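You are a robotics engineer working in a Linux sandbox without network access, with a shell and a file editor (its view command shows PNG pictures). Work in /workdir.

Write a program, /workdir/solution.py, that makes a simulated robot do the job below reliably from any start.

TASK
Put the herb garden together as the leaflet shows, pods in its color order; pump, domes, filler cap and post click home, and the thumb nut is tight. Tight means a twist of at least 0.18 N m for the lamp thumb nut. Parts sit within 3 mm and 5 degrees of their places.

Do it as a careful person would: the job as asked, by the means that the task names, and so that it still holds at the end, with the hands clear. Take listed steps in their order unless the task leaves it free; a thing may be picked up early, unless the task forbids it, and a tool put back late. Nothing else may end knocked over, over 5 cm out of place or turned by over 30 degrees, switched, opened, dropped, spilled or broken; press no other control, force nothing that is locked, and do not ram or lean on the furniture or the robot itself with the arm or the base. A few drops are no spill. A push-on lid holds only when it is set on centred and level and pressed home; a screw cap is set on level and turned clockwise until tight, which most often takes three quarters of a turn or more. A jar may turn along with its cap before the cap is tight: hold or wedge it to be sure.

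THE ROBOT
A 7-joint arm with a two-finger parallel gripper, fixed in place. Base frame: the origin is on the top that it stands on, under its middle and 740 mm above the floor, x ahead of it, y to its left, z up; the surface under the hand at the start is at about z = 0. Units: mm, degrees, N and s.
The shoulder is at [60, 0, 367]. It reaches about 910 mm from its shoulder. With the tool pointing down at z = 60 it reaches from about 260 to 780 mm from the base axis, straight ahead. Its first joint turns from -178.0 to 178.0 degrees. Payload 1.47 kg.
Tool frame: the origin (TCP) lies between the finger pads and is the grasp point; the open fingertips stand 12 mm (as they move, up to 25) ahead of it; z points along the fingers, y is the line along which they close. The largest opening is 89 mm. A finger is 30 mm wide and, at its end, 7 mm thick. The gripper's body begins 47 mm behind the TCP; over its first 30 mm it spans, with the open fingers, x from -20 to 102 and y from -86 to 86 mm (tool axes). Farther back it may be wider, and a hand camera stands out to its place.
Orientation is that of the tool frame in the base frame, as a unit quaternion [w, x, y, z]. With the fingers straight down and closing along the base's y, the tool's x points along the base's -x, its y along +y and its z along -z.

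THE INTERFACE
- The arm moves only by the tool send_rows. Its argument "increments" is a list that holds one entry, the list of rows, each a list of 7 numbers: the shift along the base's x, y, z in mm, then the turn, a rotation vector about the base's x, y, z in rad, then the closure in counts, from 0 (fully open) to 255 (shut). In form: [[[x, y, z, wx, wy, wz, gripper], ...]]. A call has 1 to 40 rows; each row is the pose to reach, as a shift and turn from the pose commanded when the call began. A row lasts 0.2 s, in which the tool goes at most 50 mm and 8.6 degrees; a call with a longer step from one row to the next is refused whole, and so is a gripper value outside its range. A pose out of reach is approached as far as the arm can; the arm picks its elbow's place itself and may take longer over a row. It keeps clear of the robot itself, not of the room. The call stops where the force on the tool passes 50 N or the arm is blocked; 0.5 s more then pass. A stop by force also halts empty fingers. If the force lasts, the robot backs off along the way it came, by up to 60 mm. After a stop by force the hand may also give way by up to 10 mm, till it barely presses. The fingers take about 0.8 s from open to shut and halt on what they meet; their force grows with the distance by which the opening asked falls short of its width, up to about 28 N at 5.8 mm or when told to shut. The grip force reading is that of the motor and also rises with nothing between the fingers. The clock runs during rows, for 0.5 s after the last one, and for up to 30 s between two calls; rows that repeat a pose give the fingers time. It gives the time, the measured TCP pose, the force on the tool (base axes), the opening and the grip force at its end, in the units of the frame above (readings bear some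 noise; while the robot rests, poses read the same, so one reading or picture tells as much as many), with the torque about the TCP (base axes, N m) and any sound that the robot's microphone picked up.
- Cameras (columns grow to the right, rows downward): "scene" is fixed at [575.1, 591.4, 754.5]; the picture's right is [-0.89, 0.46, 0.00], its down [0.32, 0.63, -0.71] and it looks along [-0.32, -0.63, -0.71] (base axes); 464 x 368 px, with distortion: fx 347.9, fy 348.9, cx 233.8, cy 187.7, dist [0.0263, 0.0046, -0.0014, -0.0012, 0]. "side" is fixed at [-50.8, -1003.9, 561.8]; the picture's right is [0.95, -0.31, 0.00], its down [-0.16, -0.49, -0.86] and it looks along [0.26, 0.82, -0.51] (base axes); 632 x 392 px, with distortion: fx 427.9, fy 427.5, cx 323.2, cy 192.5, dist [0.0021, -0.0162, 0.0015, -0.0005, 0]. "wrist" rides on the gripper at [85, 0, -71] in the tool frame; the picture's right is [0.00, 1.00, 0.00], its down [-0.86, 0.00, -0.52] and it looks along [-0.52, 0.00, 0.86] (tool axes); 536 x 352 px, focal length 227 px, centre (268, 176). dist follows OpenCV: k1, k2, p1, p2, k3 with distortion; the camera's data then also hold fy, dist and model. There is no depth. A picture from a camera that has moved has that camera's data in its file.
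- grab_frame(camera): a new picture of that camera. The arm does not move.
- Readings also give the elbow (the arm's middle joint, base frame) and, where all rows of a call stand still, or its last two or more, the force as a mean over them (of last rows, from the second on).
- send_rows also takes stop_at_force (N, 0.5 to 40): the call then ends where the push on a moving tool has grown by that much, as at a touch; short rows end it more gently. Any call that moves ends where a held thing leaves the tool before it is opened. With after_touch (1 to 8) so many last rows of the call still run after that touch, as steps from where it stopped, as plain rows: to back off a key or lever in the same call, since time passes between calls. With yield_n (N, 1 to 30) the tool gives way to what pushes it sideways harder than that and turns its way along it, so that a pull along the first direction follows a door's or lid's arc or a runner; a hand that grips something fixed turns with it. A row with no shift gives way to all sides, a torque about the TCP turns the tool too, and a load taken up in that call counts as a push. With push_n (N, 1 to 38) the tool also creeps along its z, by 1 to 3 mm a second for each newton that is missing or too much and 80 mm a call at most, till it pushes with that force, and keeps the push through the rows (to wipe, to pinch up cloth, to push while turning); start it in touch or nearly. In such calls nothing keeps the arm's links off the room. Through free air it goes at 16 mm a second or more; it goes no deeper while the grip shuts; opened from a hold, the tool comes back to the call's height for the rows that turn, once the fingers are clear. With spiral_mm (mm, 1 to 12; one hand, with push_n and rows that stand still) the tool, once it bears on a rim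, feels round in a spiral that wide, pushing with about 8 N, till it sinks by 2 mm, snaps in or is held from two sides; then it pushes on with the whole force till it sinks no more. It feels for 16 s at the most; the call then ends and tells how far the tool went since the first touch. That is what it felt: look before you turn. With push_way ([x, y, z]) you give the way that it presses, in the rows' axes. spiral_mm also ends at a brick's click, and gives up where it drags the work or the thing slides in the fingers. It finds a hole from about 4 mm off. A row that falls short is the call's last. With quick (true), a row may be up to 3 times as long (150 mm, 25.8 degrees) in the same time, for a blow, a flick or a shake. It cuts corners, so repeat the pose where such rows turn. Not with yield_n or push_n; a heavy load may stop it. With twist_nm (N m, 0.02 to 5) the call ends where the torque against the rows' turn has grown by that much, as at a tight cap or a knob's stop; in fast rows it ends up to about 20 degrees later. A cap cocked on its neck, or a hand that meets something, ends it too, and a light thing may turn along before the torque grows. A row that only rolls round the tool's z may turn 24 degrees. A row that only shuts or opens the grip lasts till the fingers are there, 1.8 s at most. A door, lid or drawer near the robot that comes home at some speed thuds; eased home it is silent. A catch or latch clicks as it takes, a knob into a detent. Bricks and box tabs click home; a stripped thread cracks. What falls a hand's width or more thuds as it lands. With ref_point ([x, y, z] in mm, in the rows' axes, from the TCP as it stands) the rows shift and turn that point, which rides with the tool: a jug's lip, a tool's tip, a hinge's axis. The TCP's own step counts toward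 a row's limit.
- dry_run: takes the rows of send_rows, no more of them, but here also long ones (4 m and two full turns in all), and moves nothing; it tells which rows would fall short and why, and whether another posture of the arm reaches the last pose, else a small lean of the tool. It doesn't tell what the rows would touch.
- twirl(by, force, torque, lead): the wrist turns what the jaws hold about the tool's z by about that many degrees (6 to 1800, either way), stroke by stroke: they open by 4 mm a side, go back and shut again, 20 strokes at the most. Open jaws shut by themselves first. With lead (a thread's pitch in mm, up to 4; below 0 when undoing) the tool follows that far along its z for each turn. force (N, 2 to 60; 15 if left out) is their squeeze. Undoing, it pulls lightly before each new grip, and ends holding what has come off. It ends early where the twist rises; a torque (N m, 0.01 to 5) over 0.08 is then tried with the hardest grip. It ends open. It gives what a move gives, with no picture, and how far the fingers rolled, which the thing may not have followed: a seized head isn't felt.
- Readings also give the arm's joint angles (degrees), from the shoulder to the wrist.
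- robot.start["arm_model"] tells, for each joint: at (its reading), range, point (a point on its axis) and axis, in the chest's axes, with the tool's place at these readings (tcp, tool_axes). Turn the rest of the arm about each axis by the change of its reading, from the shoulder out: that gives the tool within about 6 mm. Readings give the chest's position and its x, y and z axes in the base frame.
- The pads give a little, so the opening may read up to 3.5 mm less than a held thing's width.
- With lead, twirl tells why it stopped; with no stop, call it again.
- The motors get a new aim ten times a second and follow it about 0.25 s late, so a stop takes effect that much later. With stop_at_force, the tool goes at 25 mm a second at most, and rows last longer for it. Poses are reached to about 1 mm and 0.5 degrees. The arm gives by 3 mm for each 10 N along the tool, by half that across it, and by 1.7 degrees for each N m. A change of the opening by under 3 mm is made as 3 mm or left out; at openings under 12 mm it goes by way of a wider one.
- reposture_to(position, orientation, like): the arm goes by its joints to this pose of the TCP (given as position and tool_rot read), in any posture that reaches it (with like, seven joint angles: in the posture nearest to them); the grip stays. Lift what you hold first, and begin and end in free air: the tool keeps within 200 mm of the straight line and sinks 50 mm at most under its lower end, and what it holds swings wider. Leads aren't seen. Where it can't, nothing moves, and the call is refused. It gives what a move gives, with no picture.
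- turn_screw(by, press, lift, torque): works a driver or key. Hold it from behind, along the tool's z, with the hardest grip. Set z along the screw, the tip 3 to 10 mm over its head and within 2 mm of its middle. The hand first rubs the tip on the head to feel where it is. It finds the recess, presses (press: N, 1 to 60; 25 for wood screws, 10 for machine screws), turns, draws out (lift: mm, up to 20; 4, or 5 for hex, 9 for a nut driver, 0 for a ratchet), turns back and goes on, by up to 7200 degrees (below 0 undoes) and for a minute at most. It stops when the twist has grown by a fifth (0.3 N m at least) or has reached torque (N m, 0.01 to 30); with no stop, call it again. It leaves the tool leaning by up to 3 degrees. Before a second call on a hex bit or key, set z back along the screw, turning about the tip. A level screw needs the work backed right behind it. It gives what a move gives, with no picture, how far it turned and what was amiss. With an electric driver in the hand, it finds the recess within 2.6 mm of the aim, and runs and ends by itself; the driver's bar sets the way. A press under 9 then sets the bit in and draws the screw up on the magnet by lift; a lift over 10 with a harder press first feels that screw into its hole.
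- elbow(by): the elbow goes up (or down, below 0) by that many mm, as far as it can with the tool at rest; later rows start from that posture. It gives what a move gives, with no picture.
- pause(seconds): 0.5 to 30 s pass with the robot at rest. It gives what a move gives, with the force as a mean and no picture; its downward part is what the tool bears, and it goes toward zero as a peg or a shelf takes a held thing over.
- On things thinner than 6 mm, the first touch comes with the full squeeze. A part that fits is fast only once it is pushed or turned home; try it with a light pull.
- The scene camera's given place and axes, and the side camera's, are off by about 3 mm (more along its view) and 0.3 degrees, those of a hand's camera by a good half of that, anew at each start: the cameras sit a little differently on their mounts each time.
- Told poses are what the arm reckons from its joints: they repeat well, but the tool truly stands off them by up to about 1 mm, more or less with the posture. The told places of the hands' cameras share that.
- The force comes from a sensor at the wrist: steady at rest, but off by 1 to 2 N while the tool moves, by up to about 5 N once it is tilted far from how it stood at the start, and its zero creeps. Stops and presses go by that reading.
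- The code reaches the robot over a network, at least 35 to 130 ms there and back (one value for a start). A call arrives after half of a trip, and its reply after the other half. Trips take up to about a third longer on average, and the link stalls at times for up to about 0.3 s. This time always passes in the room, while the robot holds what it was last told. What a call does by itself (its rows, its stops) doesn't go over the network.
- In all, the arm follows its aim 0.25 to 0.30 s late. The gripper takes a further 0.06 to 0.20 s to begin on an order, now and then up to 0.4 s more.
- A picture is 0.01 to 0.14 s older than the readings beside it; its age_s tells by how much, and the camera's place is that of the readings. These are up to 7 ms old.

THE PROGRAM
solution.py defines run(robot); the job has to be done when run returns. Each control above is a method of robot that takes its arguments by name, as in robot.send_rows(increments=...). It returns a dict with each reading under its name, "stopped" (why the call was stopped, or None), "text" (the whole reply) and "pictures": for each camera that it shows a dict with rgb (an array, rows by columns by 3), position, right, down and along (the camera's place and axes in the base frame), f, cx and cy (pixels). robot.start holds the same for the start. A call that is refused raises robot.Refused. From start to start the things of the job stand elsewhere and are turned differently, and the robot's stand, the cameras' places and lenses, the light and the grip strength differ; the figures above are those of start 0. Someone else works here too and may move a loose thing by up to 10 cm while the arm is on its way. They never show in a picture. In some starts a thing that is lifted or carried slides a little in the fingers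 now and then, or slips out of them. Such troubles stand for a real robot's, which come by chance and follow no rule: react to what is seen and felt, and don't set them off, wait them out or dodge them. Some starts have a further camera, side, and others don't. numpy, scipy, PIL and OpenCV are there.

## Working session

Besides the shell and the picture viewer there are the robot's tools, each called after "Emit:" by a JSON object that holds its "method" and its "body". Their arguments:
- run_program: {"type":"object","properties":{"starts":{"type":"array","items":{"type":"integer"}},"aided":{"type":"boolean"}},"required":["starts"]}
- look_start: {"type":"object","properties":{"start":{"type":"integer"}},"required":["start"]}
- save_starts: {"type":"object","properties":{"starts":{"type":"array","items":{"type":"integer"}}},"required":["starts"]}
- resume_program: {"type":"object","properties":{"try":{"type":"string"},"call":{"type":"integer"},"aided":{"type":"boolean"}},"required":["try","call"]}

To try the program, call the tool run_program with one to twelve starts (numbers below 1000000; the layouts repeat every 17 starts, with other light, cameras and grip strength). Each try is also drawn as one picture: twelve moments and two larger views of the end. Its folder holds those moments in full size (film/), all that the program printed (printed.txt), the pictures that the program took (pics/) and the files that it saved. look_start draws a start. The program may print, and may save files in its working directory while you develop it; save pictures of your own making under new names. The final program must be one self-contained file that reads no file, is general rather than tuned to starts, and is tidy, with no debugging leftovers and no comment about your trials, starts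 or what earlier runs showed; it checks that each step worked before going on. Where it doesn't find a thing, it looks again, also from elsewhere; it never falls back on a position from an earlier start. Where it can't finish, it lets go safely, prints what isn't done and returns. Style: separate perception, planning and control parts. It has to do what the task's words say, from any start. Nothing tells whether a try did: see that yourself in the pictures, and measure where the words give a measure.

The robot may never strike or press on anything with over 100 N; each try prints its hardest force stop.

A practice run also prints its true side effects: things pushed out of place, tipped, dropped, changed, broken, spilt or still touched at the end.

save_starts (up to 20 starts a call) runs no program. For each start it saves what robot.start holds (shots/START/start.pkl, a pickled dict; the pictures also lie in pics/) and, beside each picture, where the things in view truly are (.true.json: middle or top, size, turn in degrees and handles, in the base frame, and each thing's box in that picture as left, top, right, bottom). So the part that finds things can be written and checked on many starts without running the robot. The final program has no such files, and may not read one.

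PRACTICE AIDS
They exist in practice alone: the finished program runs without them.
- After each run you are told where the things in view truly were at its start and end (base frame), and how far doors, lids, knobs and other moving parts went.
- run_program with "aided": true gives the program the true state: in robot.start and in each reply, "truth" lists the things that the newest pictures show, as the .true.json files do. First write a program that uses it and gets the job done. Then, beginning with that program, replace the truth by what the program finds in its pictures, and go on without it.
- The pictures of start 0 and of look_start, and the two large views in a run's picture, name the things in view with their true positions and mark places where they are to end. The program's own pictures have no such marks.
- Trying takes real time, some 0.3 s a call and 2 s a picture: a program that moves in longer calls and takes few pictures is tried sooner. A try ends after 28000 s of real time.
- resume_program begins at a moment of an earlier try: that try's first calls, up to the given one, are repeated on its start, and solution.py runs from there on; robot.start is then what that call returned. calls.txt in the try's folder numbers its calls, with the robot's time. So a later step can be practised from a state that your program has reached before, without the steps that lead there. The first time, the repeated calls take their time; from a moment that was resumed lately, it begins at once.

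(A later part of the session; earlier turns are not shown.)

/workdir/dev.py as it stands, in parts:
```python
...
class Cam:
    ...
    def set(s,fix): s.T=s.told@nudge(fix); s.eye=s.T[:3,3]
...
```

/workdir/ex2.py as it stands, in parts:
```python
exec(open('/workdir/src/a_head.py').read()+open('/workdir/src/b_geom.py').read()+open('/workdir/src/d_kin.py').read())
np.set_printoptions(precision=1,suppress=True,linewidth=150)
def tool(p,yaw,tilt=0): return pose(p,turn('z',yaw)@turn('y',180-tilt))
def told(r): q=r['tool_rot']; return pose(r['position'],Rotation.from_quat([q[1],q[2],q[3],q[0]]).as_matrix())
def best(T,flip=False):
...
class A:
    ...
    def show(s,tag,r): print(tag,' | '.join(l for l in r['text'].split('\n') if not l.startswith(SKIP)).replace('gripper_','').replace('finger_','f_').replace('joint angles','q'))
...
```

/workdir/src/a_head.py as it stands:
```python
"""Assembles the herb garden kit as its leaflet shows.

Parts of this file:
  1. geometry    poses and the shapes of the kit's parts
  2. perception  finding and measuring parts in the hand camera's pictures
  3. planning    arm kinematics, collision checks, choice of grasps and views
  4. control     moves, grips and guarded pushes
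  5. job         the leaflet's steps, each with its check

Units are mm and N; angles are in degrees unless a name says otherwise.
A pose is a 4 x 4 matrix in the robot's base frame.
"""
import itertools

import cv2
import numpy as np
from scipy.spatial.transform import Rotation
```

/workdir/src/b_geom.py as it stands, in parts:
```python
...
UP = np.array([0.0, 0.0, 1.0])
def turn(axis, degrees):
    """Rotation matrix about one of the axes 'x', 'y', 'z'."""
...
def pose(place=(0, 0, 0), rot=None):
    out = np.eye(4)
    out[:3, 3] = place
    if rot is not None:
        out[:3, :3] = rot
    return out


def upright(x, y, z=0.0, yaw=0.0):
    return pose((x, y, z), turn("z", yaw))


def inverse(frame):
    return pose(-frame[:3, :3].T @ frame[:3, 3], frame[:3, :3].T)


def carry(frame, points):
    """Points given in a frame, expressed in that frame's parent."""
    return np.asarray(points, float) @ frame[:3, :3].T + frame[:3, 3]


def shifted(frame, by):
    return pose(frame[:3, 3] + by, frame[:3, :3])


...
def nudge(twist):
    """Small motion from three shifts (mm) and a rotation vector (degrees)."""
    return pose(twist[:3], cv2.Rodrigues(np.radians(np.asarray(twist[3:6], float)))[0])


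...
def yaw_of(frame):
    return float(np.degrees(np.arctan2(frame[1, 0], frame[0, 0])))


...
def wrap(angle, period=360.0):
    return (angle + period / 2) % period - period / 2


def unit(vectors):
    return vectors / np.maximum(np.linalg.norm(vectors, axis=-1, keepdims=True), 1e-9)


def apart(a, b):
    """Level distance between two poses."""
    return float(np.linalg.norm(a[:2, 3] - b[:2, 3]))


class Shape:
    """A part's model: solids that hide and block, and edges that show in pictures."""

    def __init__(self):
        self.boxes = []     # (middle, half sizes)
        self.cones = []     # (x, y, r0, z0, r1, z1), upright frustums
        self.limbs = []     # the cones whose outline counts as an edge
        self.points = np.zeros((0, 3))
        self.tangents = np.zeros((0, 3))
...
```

View /workdir/v/a.png

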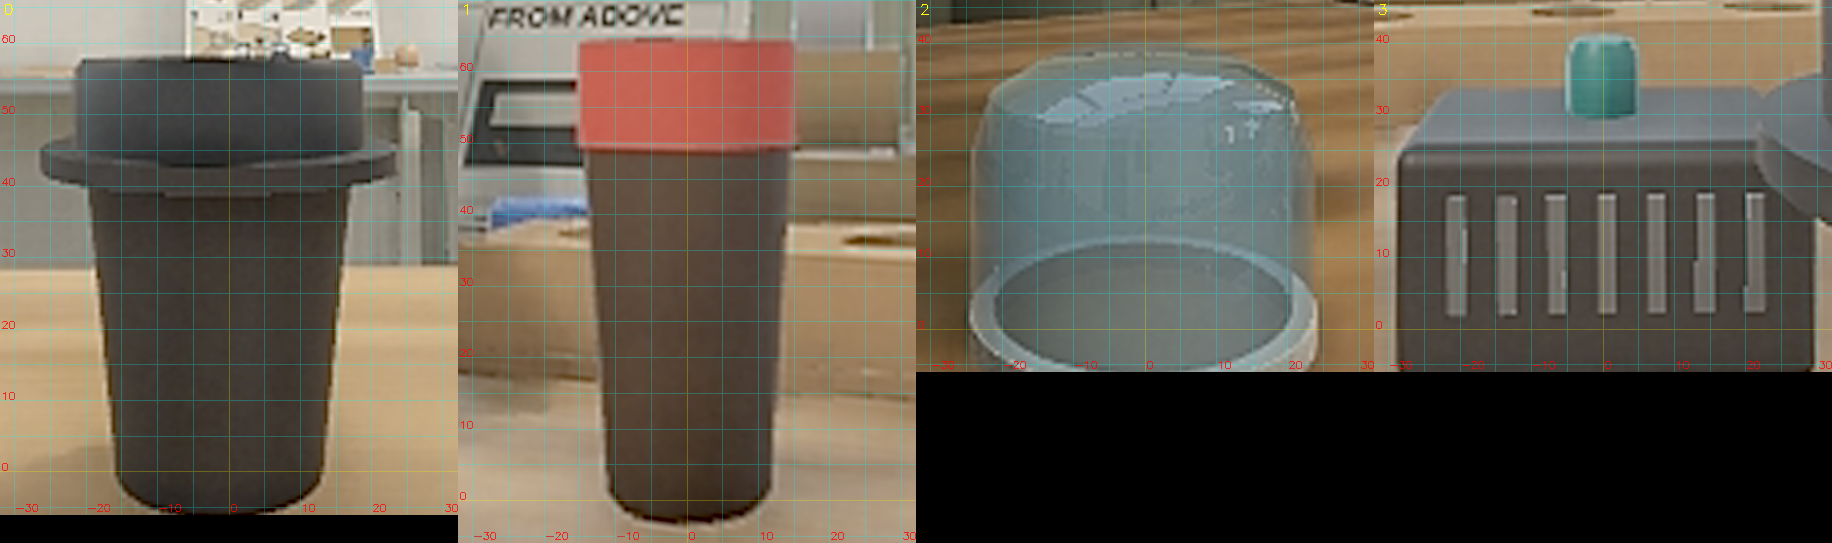

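```bash
cd /workdir && mkdir -p old && cp src/b_geom.py old/b_geom.py && sed -i "s#/workdir/src/b_geom.py#/workdir/old/b_geom.py#" dev.py ex2.py
python3 - <<'E'
s=open('src/b_geom.py').read()
i=s.index('class Shape:')
s=s[:i]+'''def span(low, high, step):
    """Evenly spaced values from low to high, at most a step apart."""
    return np.linspace(low, high, int(np.ceil((high - low) / step - 1e-9)) + 1)


class Shape:
    """A thing's model: solids that hide and block, and edges that show in pictures."""

    def __init__(self):
        self.boxes = []     # (middle, half sizes, paint)
        self.cones = []     # (x, y, r0, z0, r1, z1, paint), upright frustums
        self.limbs = []     # the cones whose outline counts as an edge
        self.bores = []     # (x, y, radius, z), mouths of holes
        self.points = np.zeros((0, 3))
        self.tangents = np.zeros((0, 3))
        self.paint = None

    def painted(self, paint):
        """Sets the paint of the solids that follow."""
        self.paint = paint
        return self

    def box(self, length, width, z0, z1, x=0.0, y=0.0):
        self.boxes.append((np.array([x, y, (z0 + z1) / 2]), np.array([length, width, z1 - z0]) / 2, self.paint))
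        return self

    def cone(self, r0, z0, r1, z1, x=0.0, y=0.0, limb=0):
        self.cones.append((x, y, r0, z0, r1, z1, self.paint))
        if limb:
            self.limbs.append((x, y, r0, z0, r1, z1, limb))
        return self

    def bore(self, radius, z, x=0.0, y=0.0):
        self.bores.append((x, y, radius, z))
        return self

    def _add_edge(self, points, tangents):
        self.points = np.vstack([self.points, points])
        self.tangents = np.vstack([self.tangents, np.broadcast_to(tangents, points.shape)])
        return self

    def line(self, a, b, count=8):
        a, b = np.array(a, float), np.array(b, float)
        along = 0.08 + 0.84 * (np.arange(count)[:, None] + 0.5) / count
        return self._add_edge(a + along * (b - a), unit(b - a))

    def frame(self, length, width, z, x=0.0, y=0.0, counts=(5, 5)):
        """The four edges of a level rectangle."""
        a, b = length / 2, width / 2
        for s in (-1, 1):
            self.line((x - a, y + s * b, z), (x + a, y + s * b, z), counts[0])
            self.line((x + s * a, y - b, z), (x + s * a, y + b, z), counts[1])
        return self

    def corners(self, length, width, z0, z1, x=0.0, y=0.0, count=4):
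        """The four upright edges of a box."""
        for a, b in itertools.product((-length / 2, length / 2), (-width / 2, width / 2)):
            self.line((x + a, y + b, z0), (x + a, y + b, z1), count)
        return self

    def ring(self, radius, z, x=0.0, y=0.0, count=32):
        angle = 2 * np.pi * (np.arange(count) + 0.5) / count
        c, s, zero = np.cos(angle), np.sin(angle), np.zeros(count)
        return self._add_edge(np.c_[x + radius * c, y + radius * s, zero + z], np.c_[-s, c, zero])

    def outline(self, eye):
        """Edge points and tangents for an eye at the given place in the thing's frame."""
        points, tangents = [self.points], [self.tangents]
        for x, y, r0, z0, r1, z1, count in self.limbs:
            away = max(np.hypot(eye[0] - x, eye[1] - y), 1e-6)
            cosine = (r0 + (r1 - r0) / (z1 - z0) * (eye[2] - z0)) / away
            along = (np.arange(count)[:, None] + 0.5) / count
            for side in (-1, 1) if abs(cosine) < 1 else ():
                angle = np.arctan2(eye[1] - y, eye[0] - x) + side * np.arccos(cosine)
                c, s = np.cos(angle), np.sin(angle)
                a, b = np.array([x + r0 * c, y + r0 * s, z0]), np.array([x + r1 * c, y + r1 * s, z1])
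                points.append(a + along * (b - a))
                tangents.append(np.tile(unit(b - a), (count, 1)))
        return np.vstack(points), np.vstack(tangents)

    def skin(self, step):
        """Points on the solids' surfaces, about a step apart, and the paint of each."""
        patches = []
        for middle, half, paint in self.boxes:
            grid = np.stack(np.meshgrid(*(span(-h, h, step) for h in half)), axis=-1).reshape(-1, 3)
            patches.append((middle + grid[(np.abs(grid) > half - 1e-6).any(axis=1)], paint))
        for x, y, r0, z0, r1, z1, paint in self.cones:
            levels = span(z0, z1, step)
            circles = list(zip(np.interp(levels, (z0, z1), (r0, r1)), levels))
            circles += [(r, z) for rim, z in ((r0, z0), (r1, z1)) for r in span(0, rim, step)[:-1]]
            for radius, z in circles:
                angle = span(0, 2 * np.pi, min(step / max(radius, 1e-6), 0.8))[:-1] if radius else np.zeros(1)
                patches.append((np.c_[x + radius * np.cos(angle), y + radius * np.sin(angle), z + 0 * angle], paint))
        points = np.vstack([patch for patch, _ in patches])
        paints = np.array([paint for patch, paint in patches for _ in patch], object)
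        outside = self.distance(points) > -0.3
        return points[outside], paints[outside]

    def hides(self, points, eye, grow=-0.3):
        """Which of the points (in the thing's frame) this shape hides from the eye."""
        way = eye - points
        way = np.where(np.abs(way) < 1e-9, 1e-9, way)
        hidden = np.zeros(len(points), bool)
        for middle, half, _ in self.boxes:
            a, b = (middle - half - grow - points) / way, (middle + half + grow - points) / way
            first, last = np.minimum(a, b).max(axis=1), np.maximum(a, b).min(axis=1)
            hidden |= np.maximum(first, 0) < np.minimum(last, 1)
        for x, y, r0, z0, r1, z1, _ in self.cones:
            a, b = (z0 - grow - points[:, 2]) / way[:, 2], (z1 + grow - points[:, 2]) / way[:, 2]
            first, last = np.maximum(np.minimum(a, b), 0), np.minimum(np.maximum(a, b), 1)
            slope = (r1 - r0) / (z1 - z0)
            radius, widen = r0 + grow + slope * (points[:, 2] - z0), slope * way[:, 2]
            off = points[:, :2] - (x, y)
            square = (way[:, :2] ** 2).sum(axis=1) - widen ** 2
            linear = (off * way[:, :2]).sum(axis=1) - radius * widen
            rest = (off ** 2).sum(axis=1) - radius ** 2
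            deepest = np.clip(-linear / np.where(np.abs(square) < 1e-9, 1e-9, square), first, last)
            for t in (first, last, deepest):
                hidden |= (first < last) & (square * t * t + 2 * linear * t + rest < 0)
        return hidden

    def distance(self, points):
        """Distance of points (in the thing's frame) from the solids, below 0 inside."""
        beyond = [np.abs(points - middle) - half for middle, half, _ in self.boxes]
        for x, y, r0, z0, r1, z1, _ in self.cones:
            radius = np.interp(points[:, 2], (z0, z1), (r0, r1))
            beyond.append(np.c_[np.hypot(points[:, 0] - x, points[:, 1] - y) - radius,
                                np.abs(points[:, 2] - (z0 + z1) / 2) - (z1 - z0) / 2])
        return np.min([np.linalg.norm(np.maximum(out, 0), axis=1) + np.minimum(out.max(axis=1), 0)
                       for out in beyond], axis=0)

    def bounds(self):
        """Lowest and highest corner of the box round all solids."""
        corners = [middle + s * half for middle, half, _ in self.boxes for s in (-1, 1)]
        for x, y, r0, z0, r1, z1, _ in self.cones:
            r = max(r0, r1)
            corners += [(x - r, y - r, z0), (x + r, y + r, z1)]
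        return np.min(corners, axis=0), np.max(corners, axis=0)
'''
open('src/b_geom.py','w').write(s)
E
cat > src/b_kit.py <<'E'


class Kind:
    """A sort of thing: its shape, its symmetry, and where the fingers may take it.

    period  turn about its z after which it looks the same (0 if it is round)
    bands   (heading, width, x, y, lowest, highest): the jaws close to that width across that
            heading, on the line x, y between those heights
    """

    def __init__(self, name, shape, period=360, bands=(), stance=np.eye(4)):
        self.name, self.shape, self.period, self.bands, self.stance = name, shape, period, bands, stance
        self.low, self.high = shape.bounds()
        self.middle = (self.low + self.high) / 2
        self.radius = float(np.linalg.norm(self.high - self.low)) / 2

    @functools.cached_property
    def skin(self):
        return self.shape.skin(np.clip(self.radius / 8, 5, 14))[0]

    def spins(self):
        """The turns about its z that leave it the same."""
        return [upright(0, 0, 0, yaw) for yaw in np.arange(0, 360, self.period or 15)]


class Thing:
    """A thing of some kind at some pose."""

    def __init__(self, kind, frame):
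        self.kind, self.pose = kind, frame

    @property
    def middle(self):
        return carry(self.pose, self.kind.middle)

    def distance(self, points):
        return self.kind.shape.distance(carry(inverse(self.pose), points))

    def hides(self, points, eye, grow=-0.3):
        back = inverse(self.pose)
        return self.kind.shape.hides(carry(back, points), carry(back, eye), grow)


POD_PLACES = (-108.0, -36.0, 36.0, 108.0)
POD_ROW, FRONT_ROW, SOCKET = 22.0, -35.0, 81.0
POD_COLOURS = ("green", "purple", "yellow", "red")


def tank_shape():
    shape = Shape().painted("white").box(310, 130, 0, 11).box(32, 32, 0, 86, y=SOCKET).bore(10, 86, y=SOCKET)
    for s in (-1, 1):
        shape.box(310, 3, 0, 88, y=s * 63.5).box(3, 130, 0, 88, x=s * 153.5)
    shape.painted(None)
    for s in (-1, 1):
        shape.box(39, 3, 11, 17.4, y=s * 20 - 5).frame(39, 3, 17.4, y=s * 20 - 5, counts=(4, 0))
        shape.box(3, 23.4, 11, 17.4, s * 28.1, -5).frame(3, 23.4, 17.4, s * 28.1, -5, counts=(0, 3))
    shape.frame(310, 130, 88, counts=(24, 12)).frame(304, 124, 88, counts=(12, 6)).frame(310, 130, 0, counts=(16, 8))
    return shape.frame(32, 32, 86, y=SOCKET).frame(21, 21, 86, y=SOCKET).corners(32, 32, 0, 86, y=SOCKET)


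def deck_shape():
    shape = Shape().painted("grey").box(310, 130, 9, 13).box(60, 12, 13, 35, y=FRONT_ROW)
    shape.painted(None).box(300, 120, 0, 9)
    for x, y, radius in [(x, POD_ROW, 18.7) for x in POD_PLACES] + [(-108, FRONT_ROW, 6.8), (108, FRONT_ROW, 11.1)]:
        shape.bore(radius, 13, x, y).ring(radius, 13, x, y, count=int(radius + 8))
    return shape.frame(310, 130, 13, counts=(24, 12)).frame(59, 11, 35, y=FRONT_ROW, counts=(6, 2))


def lamp_shape():
    shape = Shape().painted("white").box(260, 48, 0, 16, y=-59).box(24, 20, 0, 16, y=-25.5).box(32, 32, 0, 24)
    shape.frame(259, 47, 15.5, y=-59, counts=(16, 6)).frame(259, 47, 0.5, y=-59, counts=(16, 6))
    return shape.bore(7, 24).frame(32, 32, 24).frame(15, 15, 24, counts=(4, 4)).frame(32, 32, 0).corners(32, 32, 0, 24)


def pump_shape():
    shape = Shape().painted("dark").box(52, 36, 0, 29).box(49, 33, 0, 30)
    shape.frame(51.2, 35.4, 29.4, counts=(10, 8)).frame(51.2, 35.4, 0.8, counts=(10, 8)).corners(51, 35, 0, 29)
    return shape.painted("teal").cone(4.3, 30, 4.3, 40, limb=2).ring(4.2, 40, count=12)


def basket_shape():
    shape = Shape().painted("black").cone(14, 0, 18, 42, limb=8).cone(24.5, 42, 24.5, 45).cone(20, 45, 20, 57, limb=3)
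    return shape.ring(14, 0).ring(24.5, 42, count=40).ring(24.5, 45, count=40).ring(19.4, 57.3).ring(16.8, 57.5)


def pod_shape(colour):
    shape = Shape().painted("brown").cone(11, 0, 14, 50, limb=10).ring(10.8, 0)
    return shape.painted(colour).cone(15, 50, 15, 64, limb=4).ring(15, 50).ring(15, 64)


def dome_shape():
    shape = Shape().painted("sky").cone(23.5, 0, 23.5, 22, limb=6).ring(23.5, 0, count=40)
    angles = np.radians(np.linspace(0, 80, 17))
    profile = np.c_[23.5 * np.cos(angles) ** 0.62, 22 + 16 * np.sin(angles) ** 0.62]
    for (r0, z0), (r1, z1) in zip(profile, profile[1:]):
        shape.limbs.append((0, 0, r0, z0, r1, z1, 1))
    return shape.cone(23.5, 22, 21.5, 31).cone(21.5, 31, 12, 37.3)


def cap_shape():
    shape = Shape().painted("blue").cone(10.5, 0, 10.5, 8.6, limb=2).cone(16, 8.6, 16, 21.8, limb=4)
    return shape.cone(16, 21.8, 14.2, 24).ring(10.5, 0, count=20).ring(16, 8.6).ring(16, 21.8).ring(14.2, 24)


def gauge_shape():
    shape = Shape().painted("white").cone(6.3, 0, 6.3, 60, limb=12).cone(11, 60, 11, 63)
    shape.ring(6.3, 0, count=16).ring(11, 60, count=24).ring(11, 63, count=24)
    return shape.painted("orange").cone(7.5, 63, 7.5, 98, limb=8).ring(7.5, 98, count=20)


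def nut_shape():
    shape = Shape().painted("grey").cone(15, 0, 15, 18.7, limb=4).cone(15, 18.7, 12.1, 22)
    return shape.ring(15, 0).ring(15, 18.7).ring(12.1, 22)


def post_shape():
    shape = Shape().painted("metal").box(20, 20, 0, 201.5).box(14, 14, 201.5, 225.4).cone(4.2, 225.4, 4.2, 236, limb=2)
    shape.corners(19.4, 19.4, 0, 201.5, count=20).frame(19.4, 19.4, 201.5).frame(19.4, 19.4, 0)
    return shape.corners(13.7, 13.7, 201.5, 225.4).frame(13.7, 13.7, 225.4, counts=(4, 4)).ring(4, 236, count=12)


def holder_shape():
    shape = Shape().box(120, 60, 0, 38, x=30).box(36, 36, 38, 62)
    shape.frame(120, 60, 38, x=30, counts=(12, 8)).frame(120, 60, 0, x=30, counts=(12, 8))
    return shape.corners(120, 60, 0, 38, x=30).frame(36, 36, 62).corners(36, 36, 38, 62, count=3)


def rack_shape():
    shape = Shape().painted("wood").box(232, 48, 0, 30)
    for x in RACK_PLACES:
        shape.ring(13, 30, x, count=20).bore(13, 30, x)
    return shape.frame(232, 48, 30, counts=(16, 5)).frame(232, 48, 0, counts=(16, 5))


def stand_shape():
    """The robot's own plate, foot, column and pole."""
    shape = Shape().box(280, 350, 58, 100, y=45).cone(130, 0, 130, 22).cone(100, 22, 100, 58)
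    return shape.cone(66, 100, 66, 430, x=60).cone(30, 100, 30, 1200, x=-110, y=175)


def fingertip(opening):
    """How far the fingertips stand ahead of the TCP."""
    return float(np.sqrt(55 ** 2 - (opening / 2 - 9) ** 2) - 30)


@functools.lru_cache(maxsize=None)
def gripper_kind(opening):
    """The gripper and its camera in the tool's frame, for an opening in whole mm."""
    shape, tip, inner = Shape(), fingertip(opening), opening / 2
    knuckle = max(inner + 42, 62)
    for s in (-1, 1):
        shape.box(30, 7, tip - 12, tip, y=s * (inner + 3.5)).box(30, 11, tip - 44, tip - 12, y=s * (inner + 5.5))
        shape.box(24, 22, tip - 62, tip - 38, y=s * (inner + 13)).box(20, 26, -66, tip - 58, y=s * (inner + 19))
    shape.box(18, 2 * knuckle, -80, -52).box(48, 104, -77, -47, x=3).box(74, 104, -150, -77)
    shape.box(24, 40, -125, -80, x=-46).box(50, 40, -112, -84, x=55)
    return Kind("gripper", shape.box(36, 42, -105, -60, x=94))


RACK_PLACES = (-88.5, -29.5, 29.5, 88.5)
LEAFLET_SIZE, LEAFLET_LEAN = (422.0, 302.0), 59.6

TANK = Kind("tank", tank_shape())
DECK = Kind("deck", deck_shape(), bands=[(heading, 12, 0, FRONT_ROW, 16, 35) for heading in (0, 180)])
LAMP = Kind("lamp", lamp_shape(), bands=[(heading, 32, 0, 0, 4, 24) for heading in (90, 270)])
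PUMP = Kind("pump", pump_shape(), 180, [(0, 36, 0, 0, 15, 30), (90, 52, 0, 0, 12, 30)])
BASKET = Kind("basket", basket_shape(), 0, [(0, 40, 0, 0, 46.5, 57)])
PODS = {colour: Kind(colour + " pod", pod_shape(colour), 0, [(0, 30, 0, 0, 52, 64)]) for colour in POD_COLOURS}
DOME = Kind("dome", dome_shape(), 0, [(0, 47, 0, 0, 6, 24)])
GAUGE = Kind("gauge", gauge_shape(), 0, [(0, 15, 0, 0, 74, 98)])
CAP = Kind("filler cap", cap_shape(), 0, [(0, 32, 0, 0, 10.5, 22)])
POST = Kind("post", post_shape(), 90, [(0, 20, 0, 0, 178, 201)])
NUT = Kind("thumb nut", nut_shape(), 0, [(0, 30, 0, 0, 4, 18)])
HOLDER = Kind("holder", holder_shape())
RACK = Kind("rack", rack_shape(), 180)
LEAFLET = Kind("leaflet", Shape().painted("white").box(*LEAFLET_SIZE, -3, 0).frame(*LEAFLET_SIZE, 0, counts=(30, 24)),
               stance=pose((0, 0, 135.3), turn("x", LEAFLET_LEAN)))
BACKDROP = Kind("wall", Shape().box(LEAFLET_SIZE[0], 42, 0, 266, y=97).box(3000, 200, -100, 1500, y=250))
STAND = Kind("stand", stand_shape())

# Where things stand in the holder and the rack.
POST_IN_HOLDER, GAUGE_IN_HOLDER, POD_IN_RACK = upright(0, 0, 8), upright(65, 0, 8), 5.0
E
sed -i 's/^import itertools/import functools\nimport itertools/' src/a_head.py
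cat > src/c_perc.py <<'E'


# =============================================================================
# 2. Perception
# =============================================================================

# Each paint's range of hue (None: neutral), saturation and brightness.
PAINTS = {
    "white": (None, (-1, 0.17), (0.36, 2)),
    "grey": (None, (-1, 0.19), (0.11, 0.58)),
    "dark": (None, (-1, 0.24), (0.05, 0.42)),
    "black": (None, (-1, 0.42), (-1, 0.21)),
    "metal": (None, (-1, 0.28), (0.15, 2)),
    "brown": (None, (-1, 2), (-1, 0.27)),
    "wood": ((18, 47), (0.24, 0.8), (0.12, 2)),
    "sky": ((160, 228), (0.05, 0.42), (0.36, 2)),
    "blue": ((205, 240), (0.45, 2), (0.12, 2)),
    "teal": ((155, 196), (0.3, 2), (0.12, 2)),
    "green": ((95, 148), (0.33, 2), (0.15, 2)),
    "purple": ((252, 310), (0.27, 2), (0.15, 2)),
    "yellow": ((43, 66), (0.58, 2), (0.25, 2)),
    "red": ((-14, 14), (0.42, 2), (0.2, 2)),
    "orange": ((14, 31), (0.63, 2), (0.25, 2)),
}


def within(values, low, high, softness):
    """1 well inside a range, 0 well outside of it."""
    return np.clip(np.minimum(values - low, high - values) / (2 * softness) + 0.5, 0, 1)


def paint_map(rgb, paint):
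    """How well each pixel of a picture (values 0 to 1) fits a paint."""
    hue, saturation, value = cv2.split(cv2.cvtColor(rgb, cv2.COLOR_RGB2HSV))
    saturation = saturation * value / (value + 0.03)
    hues, saturations, values = PAINTS[paint]
    if hues is None:    # shade is bluish, so a cool tint counts for less
        fit, saturation = 1.0, saturation * (1 - 0.55 * within(hue, 150, 260, 15))
    else:
        half = (hues[1] - hues[0]) / 2
        fit = within(wrap(hue - hues[0] - half), -half, half, 3)
    return fit * within(saturation, *saturations, 0.04) * within(value, *values, 0.04)


class Mount:
    """How the hand camera truly sits against what it is told to."""

    def __init__(self):
        self.error = np.zeros(6)


class View:
    """One picture of the hand camera, with the gripper as it stood."""

    def __init__(self, picture, tool, opening, mount):
        axes = np.c_[picture["right"], picture["down"], picture["along"]]
        self.told = pose(picture["position"], Rotation.from_matrix(axes).as_matrix())
        self.focal, self.centre = picture["f"], np.array([picture["cx"], picture["cy"]]) - 0.5
        self.rgb = np.asarray(picture["rgb"], np.float32) / 255
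        self.lab = cv2.GaussianBlur(cv2.cvtColor(self.rgb, cv2.COLOR_RGB2Lab), (0, 0), 0.6)
        self.size = np.array(self.rgb.shape[1::-1])
        self.tool, self.mount = tool, mount
        self.open = self._open_pixels(opening)
        self.maps = {}

    @property
    def camera(self):
        return self.told @ nudge(self.mount.error)

    @property
    def eye(self):
        return self.camera[:3, 3]

    def _open_pixels(self, opening):
        """Mask of the pixels that the gripper doesn't cover."""
        width, height = self.size
        columns, rows = np.meshgrid(np.arange(0, width, 2) + 0.5, np.arange(0, height, 2) + 0.5)
        rays = np.c_[(np.c_[columns.ravel(), rows.ravel()] - self.centre) / self.focal, np.ones(rows.size)]
        camera = inverse(self.tool) @ self.camera
        covered = gripper_kind(round(opening)).shape.hides(carry(camera, 400 * rays), carry(camera, (0, 0, 25)), 1.0)
        mask = cv2.resize((~covered).reshape(rows.shape).astype(np.uint8), (width, height), None, 0, 0, 0)
        mask[:2] = mask[-16:] = mask[:, :2] = mask[:, -2:] = 0
        return mask.astype(bool)

    def project(self, points):
        camera = self.camera
        local = (np.asarray(points) - camera[:3, 3]) @ camera[:3, :3]
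        return self.focal * local[..., :2] / np.maximum(local[..., 2:], 1e-3) + self.centre

    def index(self, points):
        """Row and column of the pixels that show the points; those outside fall on the masked border."""
        pixels = np.clip(self.project(points) + 0.5, 0, self.size - 1).astype(np.int32)
        return pixels[..., 1], pixels[..., 0]

    def shows(self, points):
        return self.open[self.index(points)]

    def fit_of(self, paints):
        """How well each pixel fits any of the paints; 0 where the gripper is."""
        if paints not in self.maps:
            self.maps[paints] = np.max([paint_map(self.rgb, paint) for paint in paints], axis=0) * self.open
        return self.maps[paints]

    def sample(self, image, pixels):
        pixels = pixels.astype(np.float32)
        return cv2.remap(image, pixels[..., 0], pixels[..., 1], cv2.INTER_CUBIC, borderMode=cv2.BORDER_REPLICATE)


# ---- Measuring a pose by edges ----------------------------------------------

def hidden_by(things, target, points, eye):
    """Which of the points on a target some of the things hide from the eye."""
    hidden = np.zeros(len(points), bool)
    way = target.middle - eye
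    for thing in things:
        nearest = eye + np.clip((thing.middle - eye) @ way / (way @ way), 0, 1) * way
        if np.linalg.norm(thing.middle - nearest) < thing.kind.radius + target.kind.radius:
            hidden |= thing.hides(points, eye, -0.3 if thing is target else 0.3)
    return hidden


class Edges:
    """A thing's edge points as one view should show them, and the picture's edges near each."""

    def __init__(self, view, thing, others):
        camera = view.camera
        eye = camera[:3, 3]
        points, tangents = thing.kind.shape.outline(carry(inverse(thing.pose), eye))
        points, tangents = carry(thing.pose, points), tangents @ thing.pose[:3, :3].T
        depth = (points - eye) @ camera[:3, 2]
        along = view.project(points + tangents) - view.project(points)
        keep = view.shows(points) & (depth > 30) & (np.linalg.norm(along, axis=1) * depth > 0.25 * view.focal)
        keep[keep] = ~hidden_by([thing, *(other for other in others if other is not thing)], thing, points[keep], eye)
        self.view, self.points = view, points[keep]
        self.pixels, self.along = view.project(self.points), unit(along[keep])
        self.normals = np.c_[-self.along[:, 1], self.along[:, 0]]
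        local = np.c_[view.focal * self.normals, -(self.normals * (self.pixels - view.centre)).sum(axis=1)]
        self.slopes = (local / depth[keep, None]) @ camera[:3, :3].T

    def gains(self, frame):
        """Pixels that each point moves across its edge for each mm and degree along and about a frame's axes."""
        moments = np.cross(self.points - frame[:3, 3], self.slopes)
        return np.c_[self.slopes @ frame[:3, :3], np.radians(moments @ frame[:3, :3])]

    def marks(self, reach):
        """Offsets (pixels) and strengths (0 to 1) of the picture's edges across each point."""
        steps = np.arange(-reach - 1, reach + 1.1, 0.5)
        if not len(self.points):
            return np.zeros((2, 0, len(steps) - 4))
        line = self.pixels[:, None] + steps[:, None] * self.normals[:, None]
        left, middle, right = (self.view.sample(self.view.lab, line + s * self.along[:, None]) for s in (-1, 0, 1))
        mean = (left + middle + right) / 3
        across = np.linalg.norm(mean[:, 2:] - mean[:, :-2], axis=2)
        along = np.linalg.norm(right - left, axis=2)[:, 2:-2] / 2
        before, here, after = across[:, :-2], across[:, 1:-1] + 1e-6, across[:, 2:]
        offsets = steps[2:-2] + 0.25 * np.clip((after - before) / np.maximum(2 * here - before - after, 1e-6), -1, 1)
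        strongest = cv2.dilate(here, np.ones((1, 11), np.uint8))
        strength = here ** 2 / (here ** 2 + 2.0 ** 2) * np.clip(1 - (along / here) ** 2, 0, 1)
        strength *= np.minimum(2.5 * here / strongest, 1) ** 2
        return offsets, strength * ((here >= after) & (here > before))


def nearest_marks(edges, width):
    """Offset and weight of the picture's edge that each point belongs to."""
    offsets, strengths = (np.vstack(part) for part in zip(*(e.marks(3) for e in edges)))
    weights = strengths * np.exp(-0.5 * (offsets / width) ** 2)
    best = np.arange(len(weights)), weights.argmax(axis=1)
    return offsets[best], weights[best]


def best_shift(edges, frame, doubt):
    """Tries a grid of motions within the doubt; gives the one that lies best on edges and the grid's steps."""
    gains = np.vstack([e.gains(frame) for e in edges])
    gain = np.sqrt((gains ** 2).mean(axis=0)) * 1.5
    counts = np.minimum(np.floor(gain * doubt / 0.8), 8).astype(int)
    counts[np.argsort(gain * doubt)[:3]] = 0
    steps = doubt / np.maximum(counts, 1)
    grid = np.array(list(itertools.product(*(np.arange(-n, n + 1) for n in counts)))) * steps
    moves = grid @ gains.T
    reach = int(min(np.abs(moves).max() + 2, 40))
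    width = max(0.7, 0.5 * (gain * steps * (counts > 0)).max())
    strengths = np.vstack([e.marks(reach)[1] for e in edges])
    spread = np.zeros_like(strengths)
    for shift in range(-int(5 * width), int(5 * width) + 1):
        spread = np.maximum(spread, np.roll(strengths, shift, axis=1) * np.exp(-0.5 * (shift / 2 / width) ** 2))
    columns = np.clip(np.round(2 * (moves + reach)), 0, spread.shape[1] - 1).astype(int)
    scores = spread[np.arange(len(gains)), columns].mean(axis=1)
    scores -= 0.02 * ((grid / np.maximum(doubt, 1e-9)) ** 2).sum(axis=1)
    return grid[scores.argmax()], np.where(counts > 0, steps, doubt), width


class Fit:
    """How a model lies on the pictures: the share of its edge points that met an edge, their number, and
    how far (mm) the frame's origin may be off."""

    def __init__(self, support=0.0, count=0, spread=np.inf):
        self.support, self.count, self.spread = support, count, spread


def align(things, views, others, frame, doubt):
    """Moves a rigid group of things onto the pictures' edges.

    doubt tells how far (mm, degrees) the group may be off along and about the frame's axes.
    """
    doubt, moved = np.array(doubt, float), np.zeros(6)
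    starts = [thing.pose for thing in things]

    def edges_after(motion):
        for thing, start in zip(things, starts):
            thing.pose = frame @ nudge(motion) @ inverse(frame) @ start
        return [Edges(view, thing, [*things, *others]) for view in views for thing in things]

    left, width = doubt, np.inf
    for _ in range(3):
        edges = edges_after(moved)
        if sum(len(e.points) for e in edges) < 8:
            return Fit()
        if width > 0.7:
            shift, left, width = best_shift(edges, frame @ pose(moved[:3]), left)
            moved = moved + shift
    stiffness = np.diag((0.6 / np.maximum(doubt, 1e-4)) ** 2)
    for width in (1.2, 0.8, 0.6):
        edges = edges_after(moved)
        if sum(len(e.points) for e in edges) < 8:
            return Fit()
        gains = np.vstack([e.gains(frame @ pose(moved[:3])) for e in edges])
        offsets, weights = nearest_marks(edges, width)
        normal = gains.T @ (gains * weights[:, None]) + stiffness
        moved = moved + np.linalg.solve(normal, gains.T @ (weights * offsets) - stiffness @ moved)
    edges_after(moved)
    return Fit(weights.mean(), len(weights), 0.5 * np.sqrt(np.linalg.eigvalsh(np.linalg.inv(normal)[:3, :3]).max()))


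def level_frame(thing):
    return pose(thing.middle)


def level_doubt(thing, shift, degrees):
    """Doubt about a thing that rests on something level; a standing round one has no turn to find."""
    spins = thing.kind.period == 0 and abs(thing.pose[2, 2]) > 0.9
    return shift, shift, 0, 0, 0, 0 if spins else degrees


def calibrate(mount, things, views, others):
    """Finds the camera's mounting error, together with the poses of things that several views show."""
    prior = np.r_[0.2 / np.array([2, 2, 2.5, 0.25, 0.25, 0.25]), np.full(3 * len(things), 0.02)]
    for width in (2.5, 2.0, 1.5, 1.0, 0.7, 0.6, 0.6):
        rows, edges = [], []
        for (number, thing), view in itertools.product(enumerate(things), views):
            edges.append(Edges(view, thing, others))
            row = np.zeros((len(edges[-1].points), len(prior)))
            row[:, :6] = -edges[-1].gains(view.camera)
            row[:, 6 + 3 * number:9 + 3 * number] = edges[-1].gains(level_frame(thing))[:, (0, 1, 5)]
            rows.append(row)
        gains = np.vstack(rows)
        offsets, weights = nearest_marks(edges, width)
        pull = gains.T @ (weights * offsets) - prior ** 2 * np.r_[mount.error, np.zeros(3 * len(things))]
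        step = np.linalg.solve(gains.T @ (gains * weights[:, None]) + np.diag(prior ** 2), pull)
        mount.error = mount.error + step[:6]
        for thing, (x, y, yaw) in zip(things, step[6:].reshape(-1, 3)):
            frame = level_frame(thing)
            thing.pose = frame @ upright(x, y, 0, yaw) @ inverse(frame) @ thing.pose
    return weights.mean()


# ---- Finding things by their paint ------------------------------------------

class Template:
    """A kind at rest, with its middle over the origin: spots that show its paints, and spots round it that don't."""

    def __init__(self, kind, rest):
        middle = carry(rest, kind.middle)
        self.kind, self.rest = kind, shifted(rest, (-middle[0], -middle[1], 0))
        self.middle = np.array([0, 0, middle[2]])
        self.period = kind.period if abs(rest[2, 2]) > 0.99 else 360
        thing, shape, rng = Thing(kind, self.rest), kind.shape, np.random.default_rng(0)
        points, paints = shape.skin(np.clip(kind.radius / 16, 2.5, 9))
        keep = paints.astype(bool)
        for x, y, radius, _ in shape.bores:
            keep &= np.hypot(points[:, 0] - x, points[:, 1] - y) > radius + 2
        points, paints = carry(self.rest, points[keep]), paints[keep]
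        nudges = 1.2 * np.array([(1, 0, 0), (-1, 0, 0), (0, 1, 0), (0, -1, 0)])
        on_top = ~thing.hides(points, 1e5 * UP) & np.all([self._over(thing, points + n) for n in nudges], axis=0)

        def some(spots, count):
            return spots[rng.permutation(len(spots))[:count]]

        tops = [paint for paint in sorted(set(paints[on_top])) if (paints[on_top] == paint).sum() > 1]
        self.groups = [((paint,), some(points[on_top & (paints == paint)], 30), 0.55 / len(tops)) for paint in tops]
        self.groups.append((tuple(sorted(set(paints))), some(self.middle + 0.9 * (points - self.middle), 40), 0.45))
        around = points[rng.integers(len(points), size=3000)] + rng.uniform(-9, 9, (3000, 3)) * (1, 1, 0)
        around = around[(thing.distance(around) > 3.5) & ~self._over(thing, around)]
        around = around[np.argsort(-around[:, 2] * rng.uniform(0.3, 1, len(around)))[:len(around) // 2]]
        self.groups.append((tuple(tops), some(around, 50), -0.6))
        if shape.bores:
            mouths = carry(self.rest, [(x, y, z) for x, y, _, z in shape.bores])
            self.groups.append((tuple(tops), mouths, -0.25))
        self.width = float(np.ptp(points[:, :2], axis=0).min())

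    @staticmethod
    def _over(thing, points):
        """Which points lie over or under the thing."""
        return thing.hides(points * (1, 1, 0) - 5 * UP, 1e5 * UP, 0.0)

    def pose_at(self, place, yaw):
        return pose(place, turn("z", yaw)) @ self.rest

    def match(self, places, yaw, views, groups=None):
        """How well the views' colours fit the thing at each of the places; about 0.8 for a true one."""
        total, weights = np.zeros(len(places)), np.full(len(places), 1e-12)
        for view in views:
            eye, middles = view.eye, places + self.middle
            near = view.shows(middles) if self.kind.radius < 60 else view.index(middles)[0] < view.size[1] - 1
            near &= ((middles - eye) @ view.camera[:3, 2] > 30) & ~STAND.shape.hides(middles, eye)
            score, known = 0.0, 1.0
            for paints, spots, share in groups or self.groups:
                index = view.index(places[near, None] + spots @ turn("z", yaw).T)
                shown = view.open[index].sum(axis=1)
                score = score + share * view.fit_of(paints)[index].sum(axis=1) / np.maximum(shown, 1)
                known = np.minimum(known, shown / len(spots)) if len(spots) > 6 else known
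            weight = known ** 2 * (300 / np.linalg.norm(middles[near] - eye, axis=1)) ** 3
            total[near] += weight * score
            weights[near] += weight
        return total / (weights + 0.01)

    def proposals(self, views, places, step, count):
        """The best matches among a grid of places, as (match, pose)."""
        paints = max((group[0] for group in self.groups), key=len)
        core = self.middle + 0.2 * self.width * np.array([(1, 0, 0), (-1, 0, 0), (0, 1, 0), (0, -1, 0), (0, 0, 0)])
        places = places[self.match(places, 0, views, [(paints, core, 1.0)]) > 0.3]
        turn_step = float(np.clip(np.degrees(1.6 * step / self.kind.radius), 6, 15))
        yaws = np.arange(0, self.period or 1, turn_step)
        matches = np.array([self.match(places, yaw, views) for yaw in yaws])
        found = []
        while matches.size and len(found) < count and matches.max() > 0.2:
            row, column = np.unravel_index(matches.argmax(), matches.shape)
            found.append(self._sharpen(places[column], yaws[row], step, turn_step, views))
            close = np.linalg.norm(places - places[column], axis=1) < 0.6 * self.width
            matches[np.ix_(np.abs(wrap(yaws - yaws[row], self.period or 360)) < 40, close)] = 0
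        return found

    def _sharpen(self, place, yaw, step, turn_step, views):
        shifts = np.linspace(-step, step, 7)
        places = place + np.array([(x, y, 0) for x in shifts for y in shifts])
        yaws = yaw + np.linspace(-turn_step, turn_step, 7) if self.period else [0.0]
        matches = np.array([self.match(places, one, views) for one in yaws])
        row, column = np.unravel_index(matches.argmax(), matches.shape)
        return matches.max(), self.pose_at(places[column], yaws[row])


class Sighting:
    """A thing that the pictures may show, and how good the evidence is."""

    def __init__(self, thing, match, fit):
        self.thing, self.match, self.fit = thing, match, fit
        self.score = match + fit.support


def grid_of(centre, radius, step):
    """Level grid of places round a centre."""
    line = span(-radius, radius, step)
    grid = np.stack(np.meshgrid(line, line, [0.0]), axis=-1).reshape(-1, 3)
    return centre + grid[np.hypot(grid[:, 0], grid[:, 1]) <= radius]


def search(template, views, others, centre, radius, count=3, allowed=None):
    """Sightings of a kind at rest within a radius of a centre, best first."""
    step = float(np.clip(template.width / 9, 3.5, 12))
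    places = grid_of(np.asarray(centre, float), radius, step)
    if allowed is not None:
        places = places[allowed(places)]
    sightings = []
    for match, frame in template.proposals(views, places, step, count):
        thing = Thing(template.kind, frame)
        near = [view for view in views if view.shows(carry(frame, template.kind.skin[::7])).any()]
        fit = align([thing], near, others, level_frame(thing), level_doubt(thing, 1.5 * step, 4))
        sightings.append(Sighting(thing, match, fit))
    return sorted(sightings, key=lambda sighting: -sighting.score)


def table_outline(views):
    """Corners of the wooden top that the views show."""
    step, line = 10.0, np.arange(-1100.0, 1100.0, 10.0)
    places = np.stack(np.meshgrid(line, line, [0.0]), axis=-1)[:, :, 0]
    wood, seen = np.zeros((2, len(line), len(line)))
    for view in views:
        index = view.index(places)
        wood += view.fit_of(("wood",))[index]
        seen += view.open[index]
    mask = cv2.morphologyEx((wood > 0.5 * seen).astype(np.uint8), cv2.MORPH_OPEN, np.ones((5, 5), np.uint8))
    outline = max(cv2.findContours(mask, cv2.RETR_EXTERNAL, cv2.CHAIN_APPROX_SIMPLE)[0], key=cv2.contourArea)
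    return cv2.boxPoints(cv2.minAreaRect(outline)) * step + line[0]


def inside(corners, places, margin=0.0):
    """Which places lie inside a convex outline by at least the margin."""
    result = np.ones(len(places), bool)
    for a, b in zip(corners, np.roll(corners, 1, axis=0)):
        normal = unit(np.array([a[1] - b[1], b[0] - a[0]]))
        result &= (places[:, :2] - a) @ normal * np.sign((corners.mean(axis=0) - a) @ normal) > margin
    return result
E
cat > pd.py <<'E'
"""dev helpers for the real perception"""
import json,glob,os,time,sys
for f in ('a_head','b_geom','b_kit','c_perc'): exec(compile(open(f'/workdir/src/{f}.py').read(),f'/workdir/src/{f}.py','exec'))
from mont import mont
np.set_printoptions(precision=2,suppress=True,linewidth=170)
CAMERA0=pose([85,0,-71],np.array([[0,1,0],[-.8562,0,-.5167],[-.5167,0,.8562]]).T)
def load(f,mount,opening=88.8):
    d=json.load(open(f[:-4]+'.json')); d['rgb']=cv2.imread(f)[:,:,::-1].copy()
    T=pose(d['position'],Rotation.from_matrix(np.c_[d['right'],d['down'],d['along']]).as_matrix())
    v=View(d,T@inverse(CAMERA0),opening,mount); v.file=f; return v
def V(run,n,mount,opening=88.8): return load(glob.glob(f'/workdir/runs/{run:03d}_*/pics/{n:03d}_wrist.png')[0],mount,opening)
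def survey(n,mount):
    d=glob.glob(f'/workdir/runs/00[78]_start{n}')[0]
    return [load(f,mount) for f in sorted(glob.glob(d+'/pics/*wrist.png'))[1:]],json.load(open(d+'/truth.json'))
def draw(view,things,others=(),size=None,scale=1.0):
    im=(view.rgb[:,:,::-1]*255).astype(np.uint8); E=[Edges(view,t,[*things,*others]) for t in things]
    px=np.vstack([e.pixels for e in E]+[np.zeros((0,2))]); x0=y0=0
    w=nearest_marks(E,0.6)[1] if len(px) else []
    if size and len(px):
        x0,y0=np.maximum(px.min(0)-8,0).astype(int); x1,y1=(px.max(0)+8).astype(int); im=im[y0:y1,x0:x1]; scale=size/max(im.shape[:2])
    elif size: return np.zeros((10,10,3),np.uint8)
    im=cv2.resize(im,None,fx=scale,fy=scale,interpolation=cv2.INTER_CUBIC)
    for p,k in zip(px,w): cv2.circle(im,tuple(np.round(((p-(x0,y0)+.5)*scale-.5)*16).astype(int)),18,(0,255,0) if k>.4 else (0,0,255),-1,cv2.LINE_AA,4)
    return im
NAMES={'tank':TANK,'deck':DECK,'lamp':LAMP,'pump':PUMP,'basket':BASKET,'dome':DOME,'gauge':GAUGE,'basil':PODS['green'],'chive':PODS['purple'],'dill':PODS['yellow'],'thyme':PODS['red']}
def truth_of(T,kind): return [t for t in T if any(k in t['name'] and v is kind for k,v in NAMES.items())]
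E
cat > t2.py <<'E'
exec(open('/workdir/pd.py').read())
t0=time.time()
kinds=[LEAFLET,TANK,DECK,LAMP,RACK,PUMP,BASKET,*PODS.values(),DOME,CAP,NUT,GAUGE]
TP={k:Template(k,k.stance if k is not GAUGE else upright(0,0,8)) for k in kinds}; print(time.time()-t0)
for n in map(int,sys.argv[1:]):
    m=Mount(); t0=time.time(); views,T=survey(n,m); tb=table_outline(views); print(n,tb.round().tolist(),time.time()-t0)
    for k in kinds:
        t0=time.time(); S=search(TP[k],views,[Thing(STAND,np.eye(4))],(60,0,0),920,7 if k in(BASKET,DOME) else 4,lambda p:inside(tb,p))
        tr=truth_of(T,k); s=''
        for x in S:
            p=x.thing.middle; e=min([np.hypot(*(p[:2]-t['centre'][:2])) for t in tr]+[999])
            s+=' | %s%.2f+%.2f'%('*%.1f '%e if e<12 else '(%d,%d) '%tuple(p[:2]),x.match,x.fit.support)+(' y%d'%yaw_of(x.thing.pose) if k.period else '')
        print('%-10s %.1fs'%(k.name,time.time()-t0),s)
E
python3 t2.py 32 19
```

```text
0.11138081550598145
32 [[-130.0, -910.0], [720.0, -910.0], [720.0, -50.0], [-130.0, -50.0]] 0.7513258457183838
leaflet    3.2s  | (243,-170) 0.72+0.12 y102 | (250,-254) 0.65+0.11 y-116 | (318,-170) 0.57+0.13 y-103 | (321,-234) 0.56+0.10 y-61
tank       3.6s  | *1.2 0.57+0.55 y-88 | (243,-201) 0.61+0.42 y90 | (288,-270) 0.41+0.10 y13 | (241,-95) 0.42+0.08 y108
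deck       2.4s  | (244,-195) 0.39+0.09 y-80 | (228,-103) 0.39+0.07 y137 | (249,-289) 0.36+0.10 y-80 | (303,-143) 0.37+0.07 y-22
lamp       3.3s  | *1.0 0.93+0.69 y-88 | (404,-199) 0.73+0.18 y89 | (303,-244) 0.61+0.15 y-79 | (429,-249) 0.56+0.09 y-89
rack       28.5s  | (-97,-800) 0.54+0.14 y90 | (-97,-416) 0.45+0.17 y90 | (-98,-180) 0.46+0.15 y90 | (345,-75) 0.48+0.08 y104
pump       2.0s  | *1.3 0.87+0.79 y81 | *1.4 0.73+0.31 y138 | *1.4 0.73+0.27 y38 | (426,-556) 0.44+0.20 y99
basket     0.3s  | *2.3 0.80+0.75 | *0.8 0.86+0.66 | *1.0 0.81+0.69 | *2.2 0.76+0.73 | (531,-565) 0.56+0.12 | (527,-311) 0.45+0.21 | (183,-516) 0.43+0.16
green pod  0.5s  | *0.6 0.74+0.88 | *11.9 0.66+0.28 | (-15,-477) 0.44+0.41 | (109,-551) 0.44+0.36
purple pod 0.5s  | *0.8 0.80+0.72 | *9.9 0.63+0.34 | (-15,-477) 0.44+0.41 | (109,-551) 0.44+0.36
yellow pod 0.5s  | *0.7 0.75+0.75 | (-15,-477) 0.44+0.41 | (109,-551) 0.44+0.36 | (534,-575) 0.43+0.20
red pod    0.6s  | *1.1 0.86+0.79 | (-15,-477) 0.44+0.41 | (109,-551) 0.44+0.36 | (534,-575) 0.43+0.20
dome       0.3s  | (206,-195) 0.26+0.11 | (215,-135) 0.21+0.09
filler cap 0.4s  | (414,-369) 0.88+0.60 | (664,-330) 0.45+0.17 | (425,-375) 0.38+0.06
thumb nut  0.7s  | (192,-517) 0.76+0.25 | (428,-562) 0.63+0.23 | (187,-542) 0.62+0.21 | (248,-328) 0.59+0.14
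gauge      0.9s  | (320,-348) 0.31+0.19 | (349,-189) 0.33+0.14 | (408,-89) 0.32+0.07 | (414,-105) 0.30+0.03
19 [[-130.0, -1010.0], [720.0, -1010.0], [720.0, -80.0], [-130.0, -80.0]] 0.6820905208587646
leaflet    4.4s  | (594,-292) 0.70+0.49 y-88 | (707,-157) 0.80+0.30 y9 | (608,-284) 0.71+0.25 y78 | (640,-463) 0.71+0.20 y144
tank       4.9s  | (249,-313) 0.64+0.38 y97 | (277,-276) 0.65+0.28 y-82 | (649,-445) 0.53+0.20 y-23 | (691,-202) 0.49+0.13 y-159
deck       2.3s  | (413,-74) 0.47+0.12 y45 | (724,-305) 0.46+0.12 y-91 | (397,-96) 0.47+0.10 y-110 | (309,-77) 0.41+0.11 y-171
lamp       4.1s  | *3.3 0.90+0.77 y-89 | (404,-307) 0.68+0.14 y87 | (406,-265) 0.60+0.18 y95 | (624,-526) 0.60+0.16 y178
rack       21.6s  | (-99,-459) 0.45+0.19 y90 | (-99,-426) 0.45+0.18 y90 | (476,-180) 0.48+0.12 y83 | (-99,-179) 0.46+0.13 y89
pump       2.1s  | *2.4 0.81+0.90 y99 | *2.9 0.67+0.29 y46 | *2.8 0.62+0.29 y135 | (442,-110) 0.45+0.11 y39
basket     0.3s  | *3.0 0.83+0.71 | *2.4 0.85+0.66 | *2.5 0.83+0.68 | *3.2 0.77+0.66 | (730,-289) 0.52+0.23 | (351,-81) 0.48+0.05 | (254,-732) 0.38+0.13
green pod  0.5s  | *2.9 0.76+0.76 | (213,-607) 0.44+0.40 | (199,-528) 0.44+0.37 | (359,-85) 0.44+0.07
purple pod 0.5s  | *3.5 0.80+0.71 | (213,-607) 0.44+0.40 | (199,-528) 0.44+0.37 | (359,-85) 0.44+0.07
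yellow pod 0.5s  | *2.8 0.82+0.73 | (213,-607) 0.44+0.40 | (199,-528) 0.44+0.37 | (359,-85) 0.44+0.07
red pod    0.5s  | *3.5 0.78+0.65 | (199,-528) 0.44+0.37 | (492,-615) 0.57+0.22 | (359,-85) 0.44+0.07
dome       0.2s 
filler cap 0.3s  | (76,-687) 0.74+0.71
thumb nut  0.6s  | (402,-738) 0.74+0.77 | (256,-774) 0.64+0.22 | (445,-109) 0.68+0.16 | (534,-350) 0.64+0.18
gauge      0.8s  | *1.8 0.44+0.48 | (482,-664) 0.39+0.13 | (186,-172) 0.35+0.13 | (402,-417) 0.37+0.09
```

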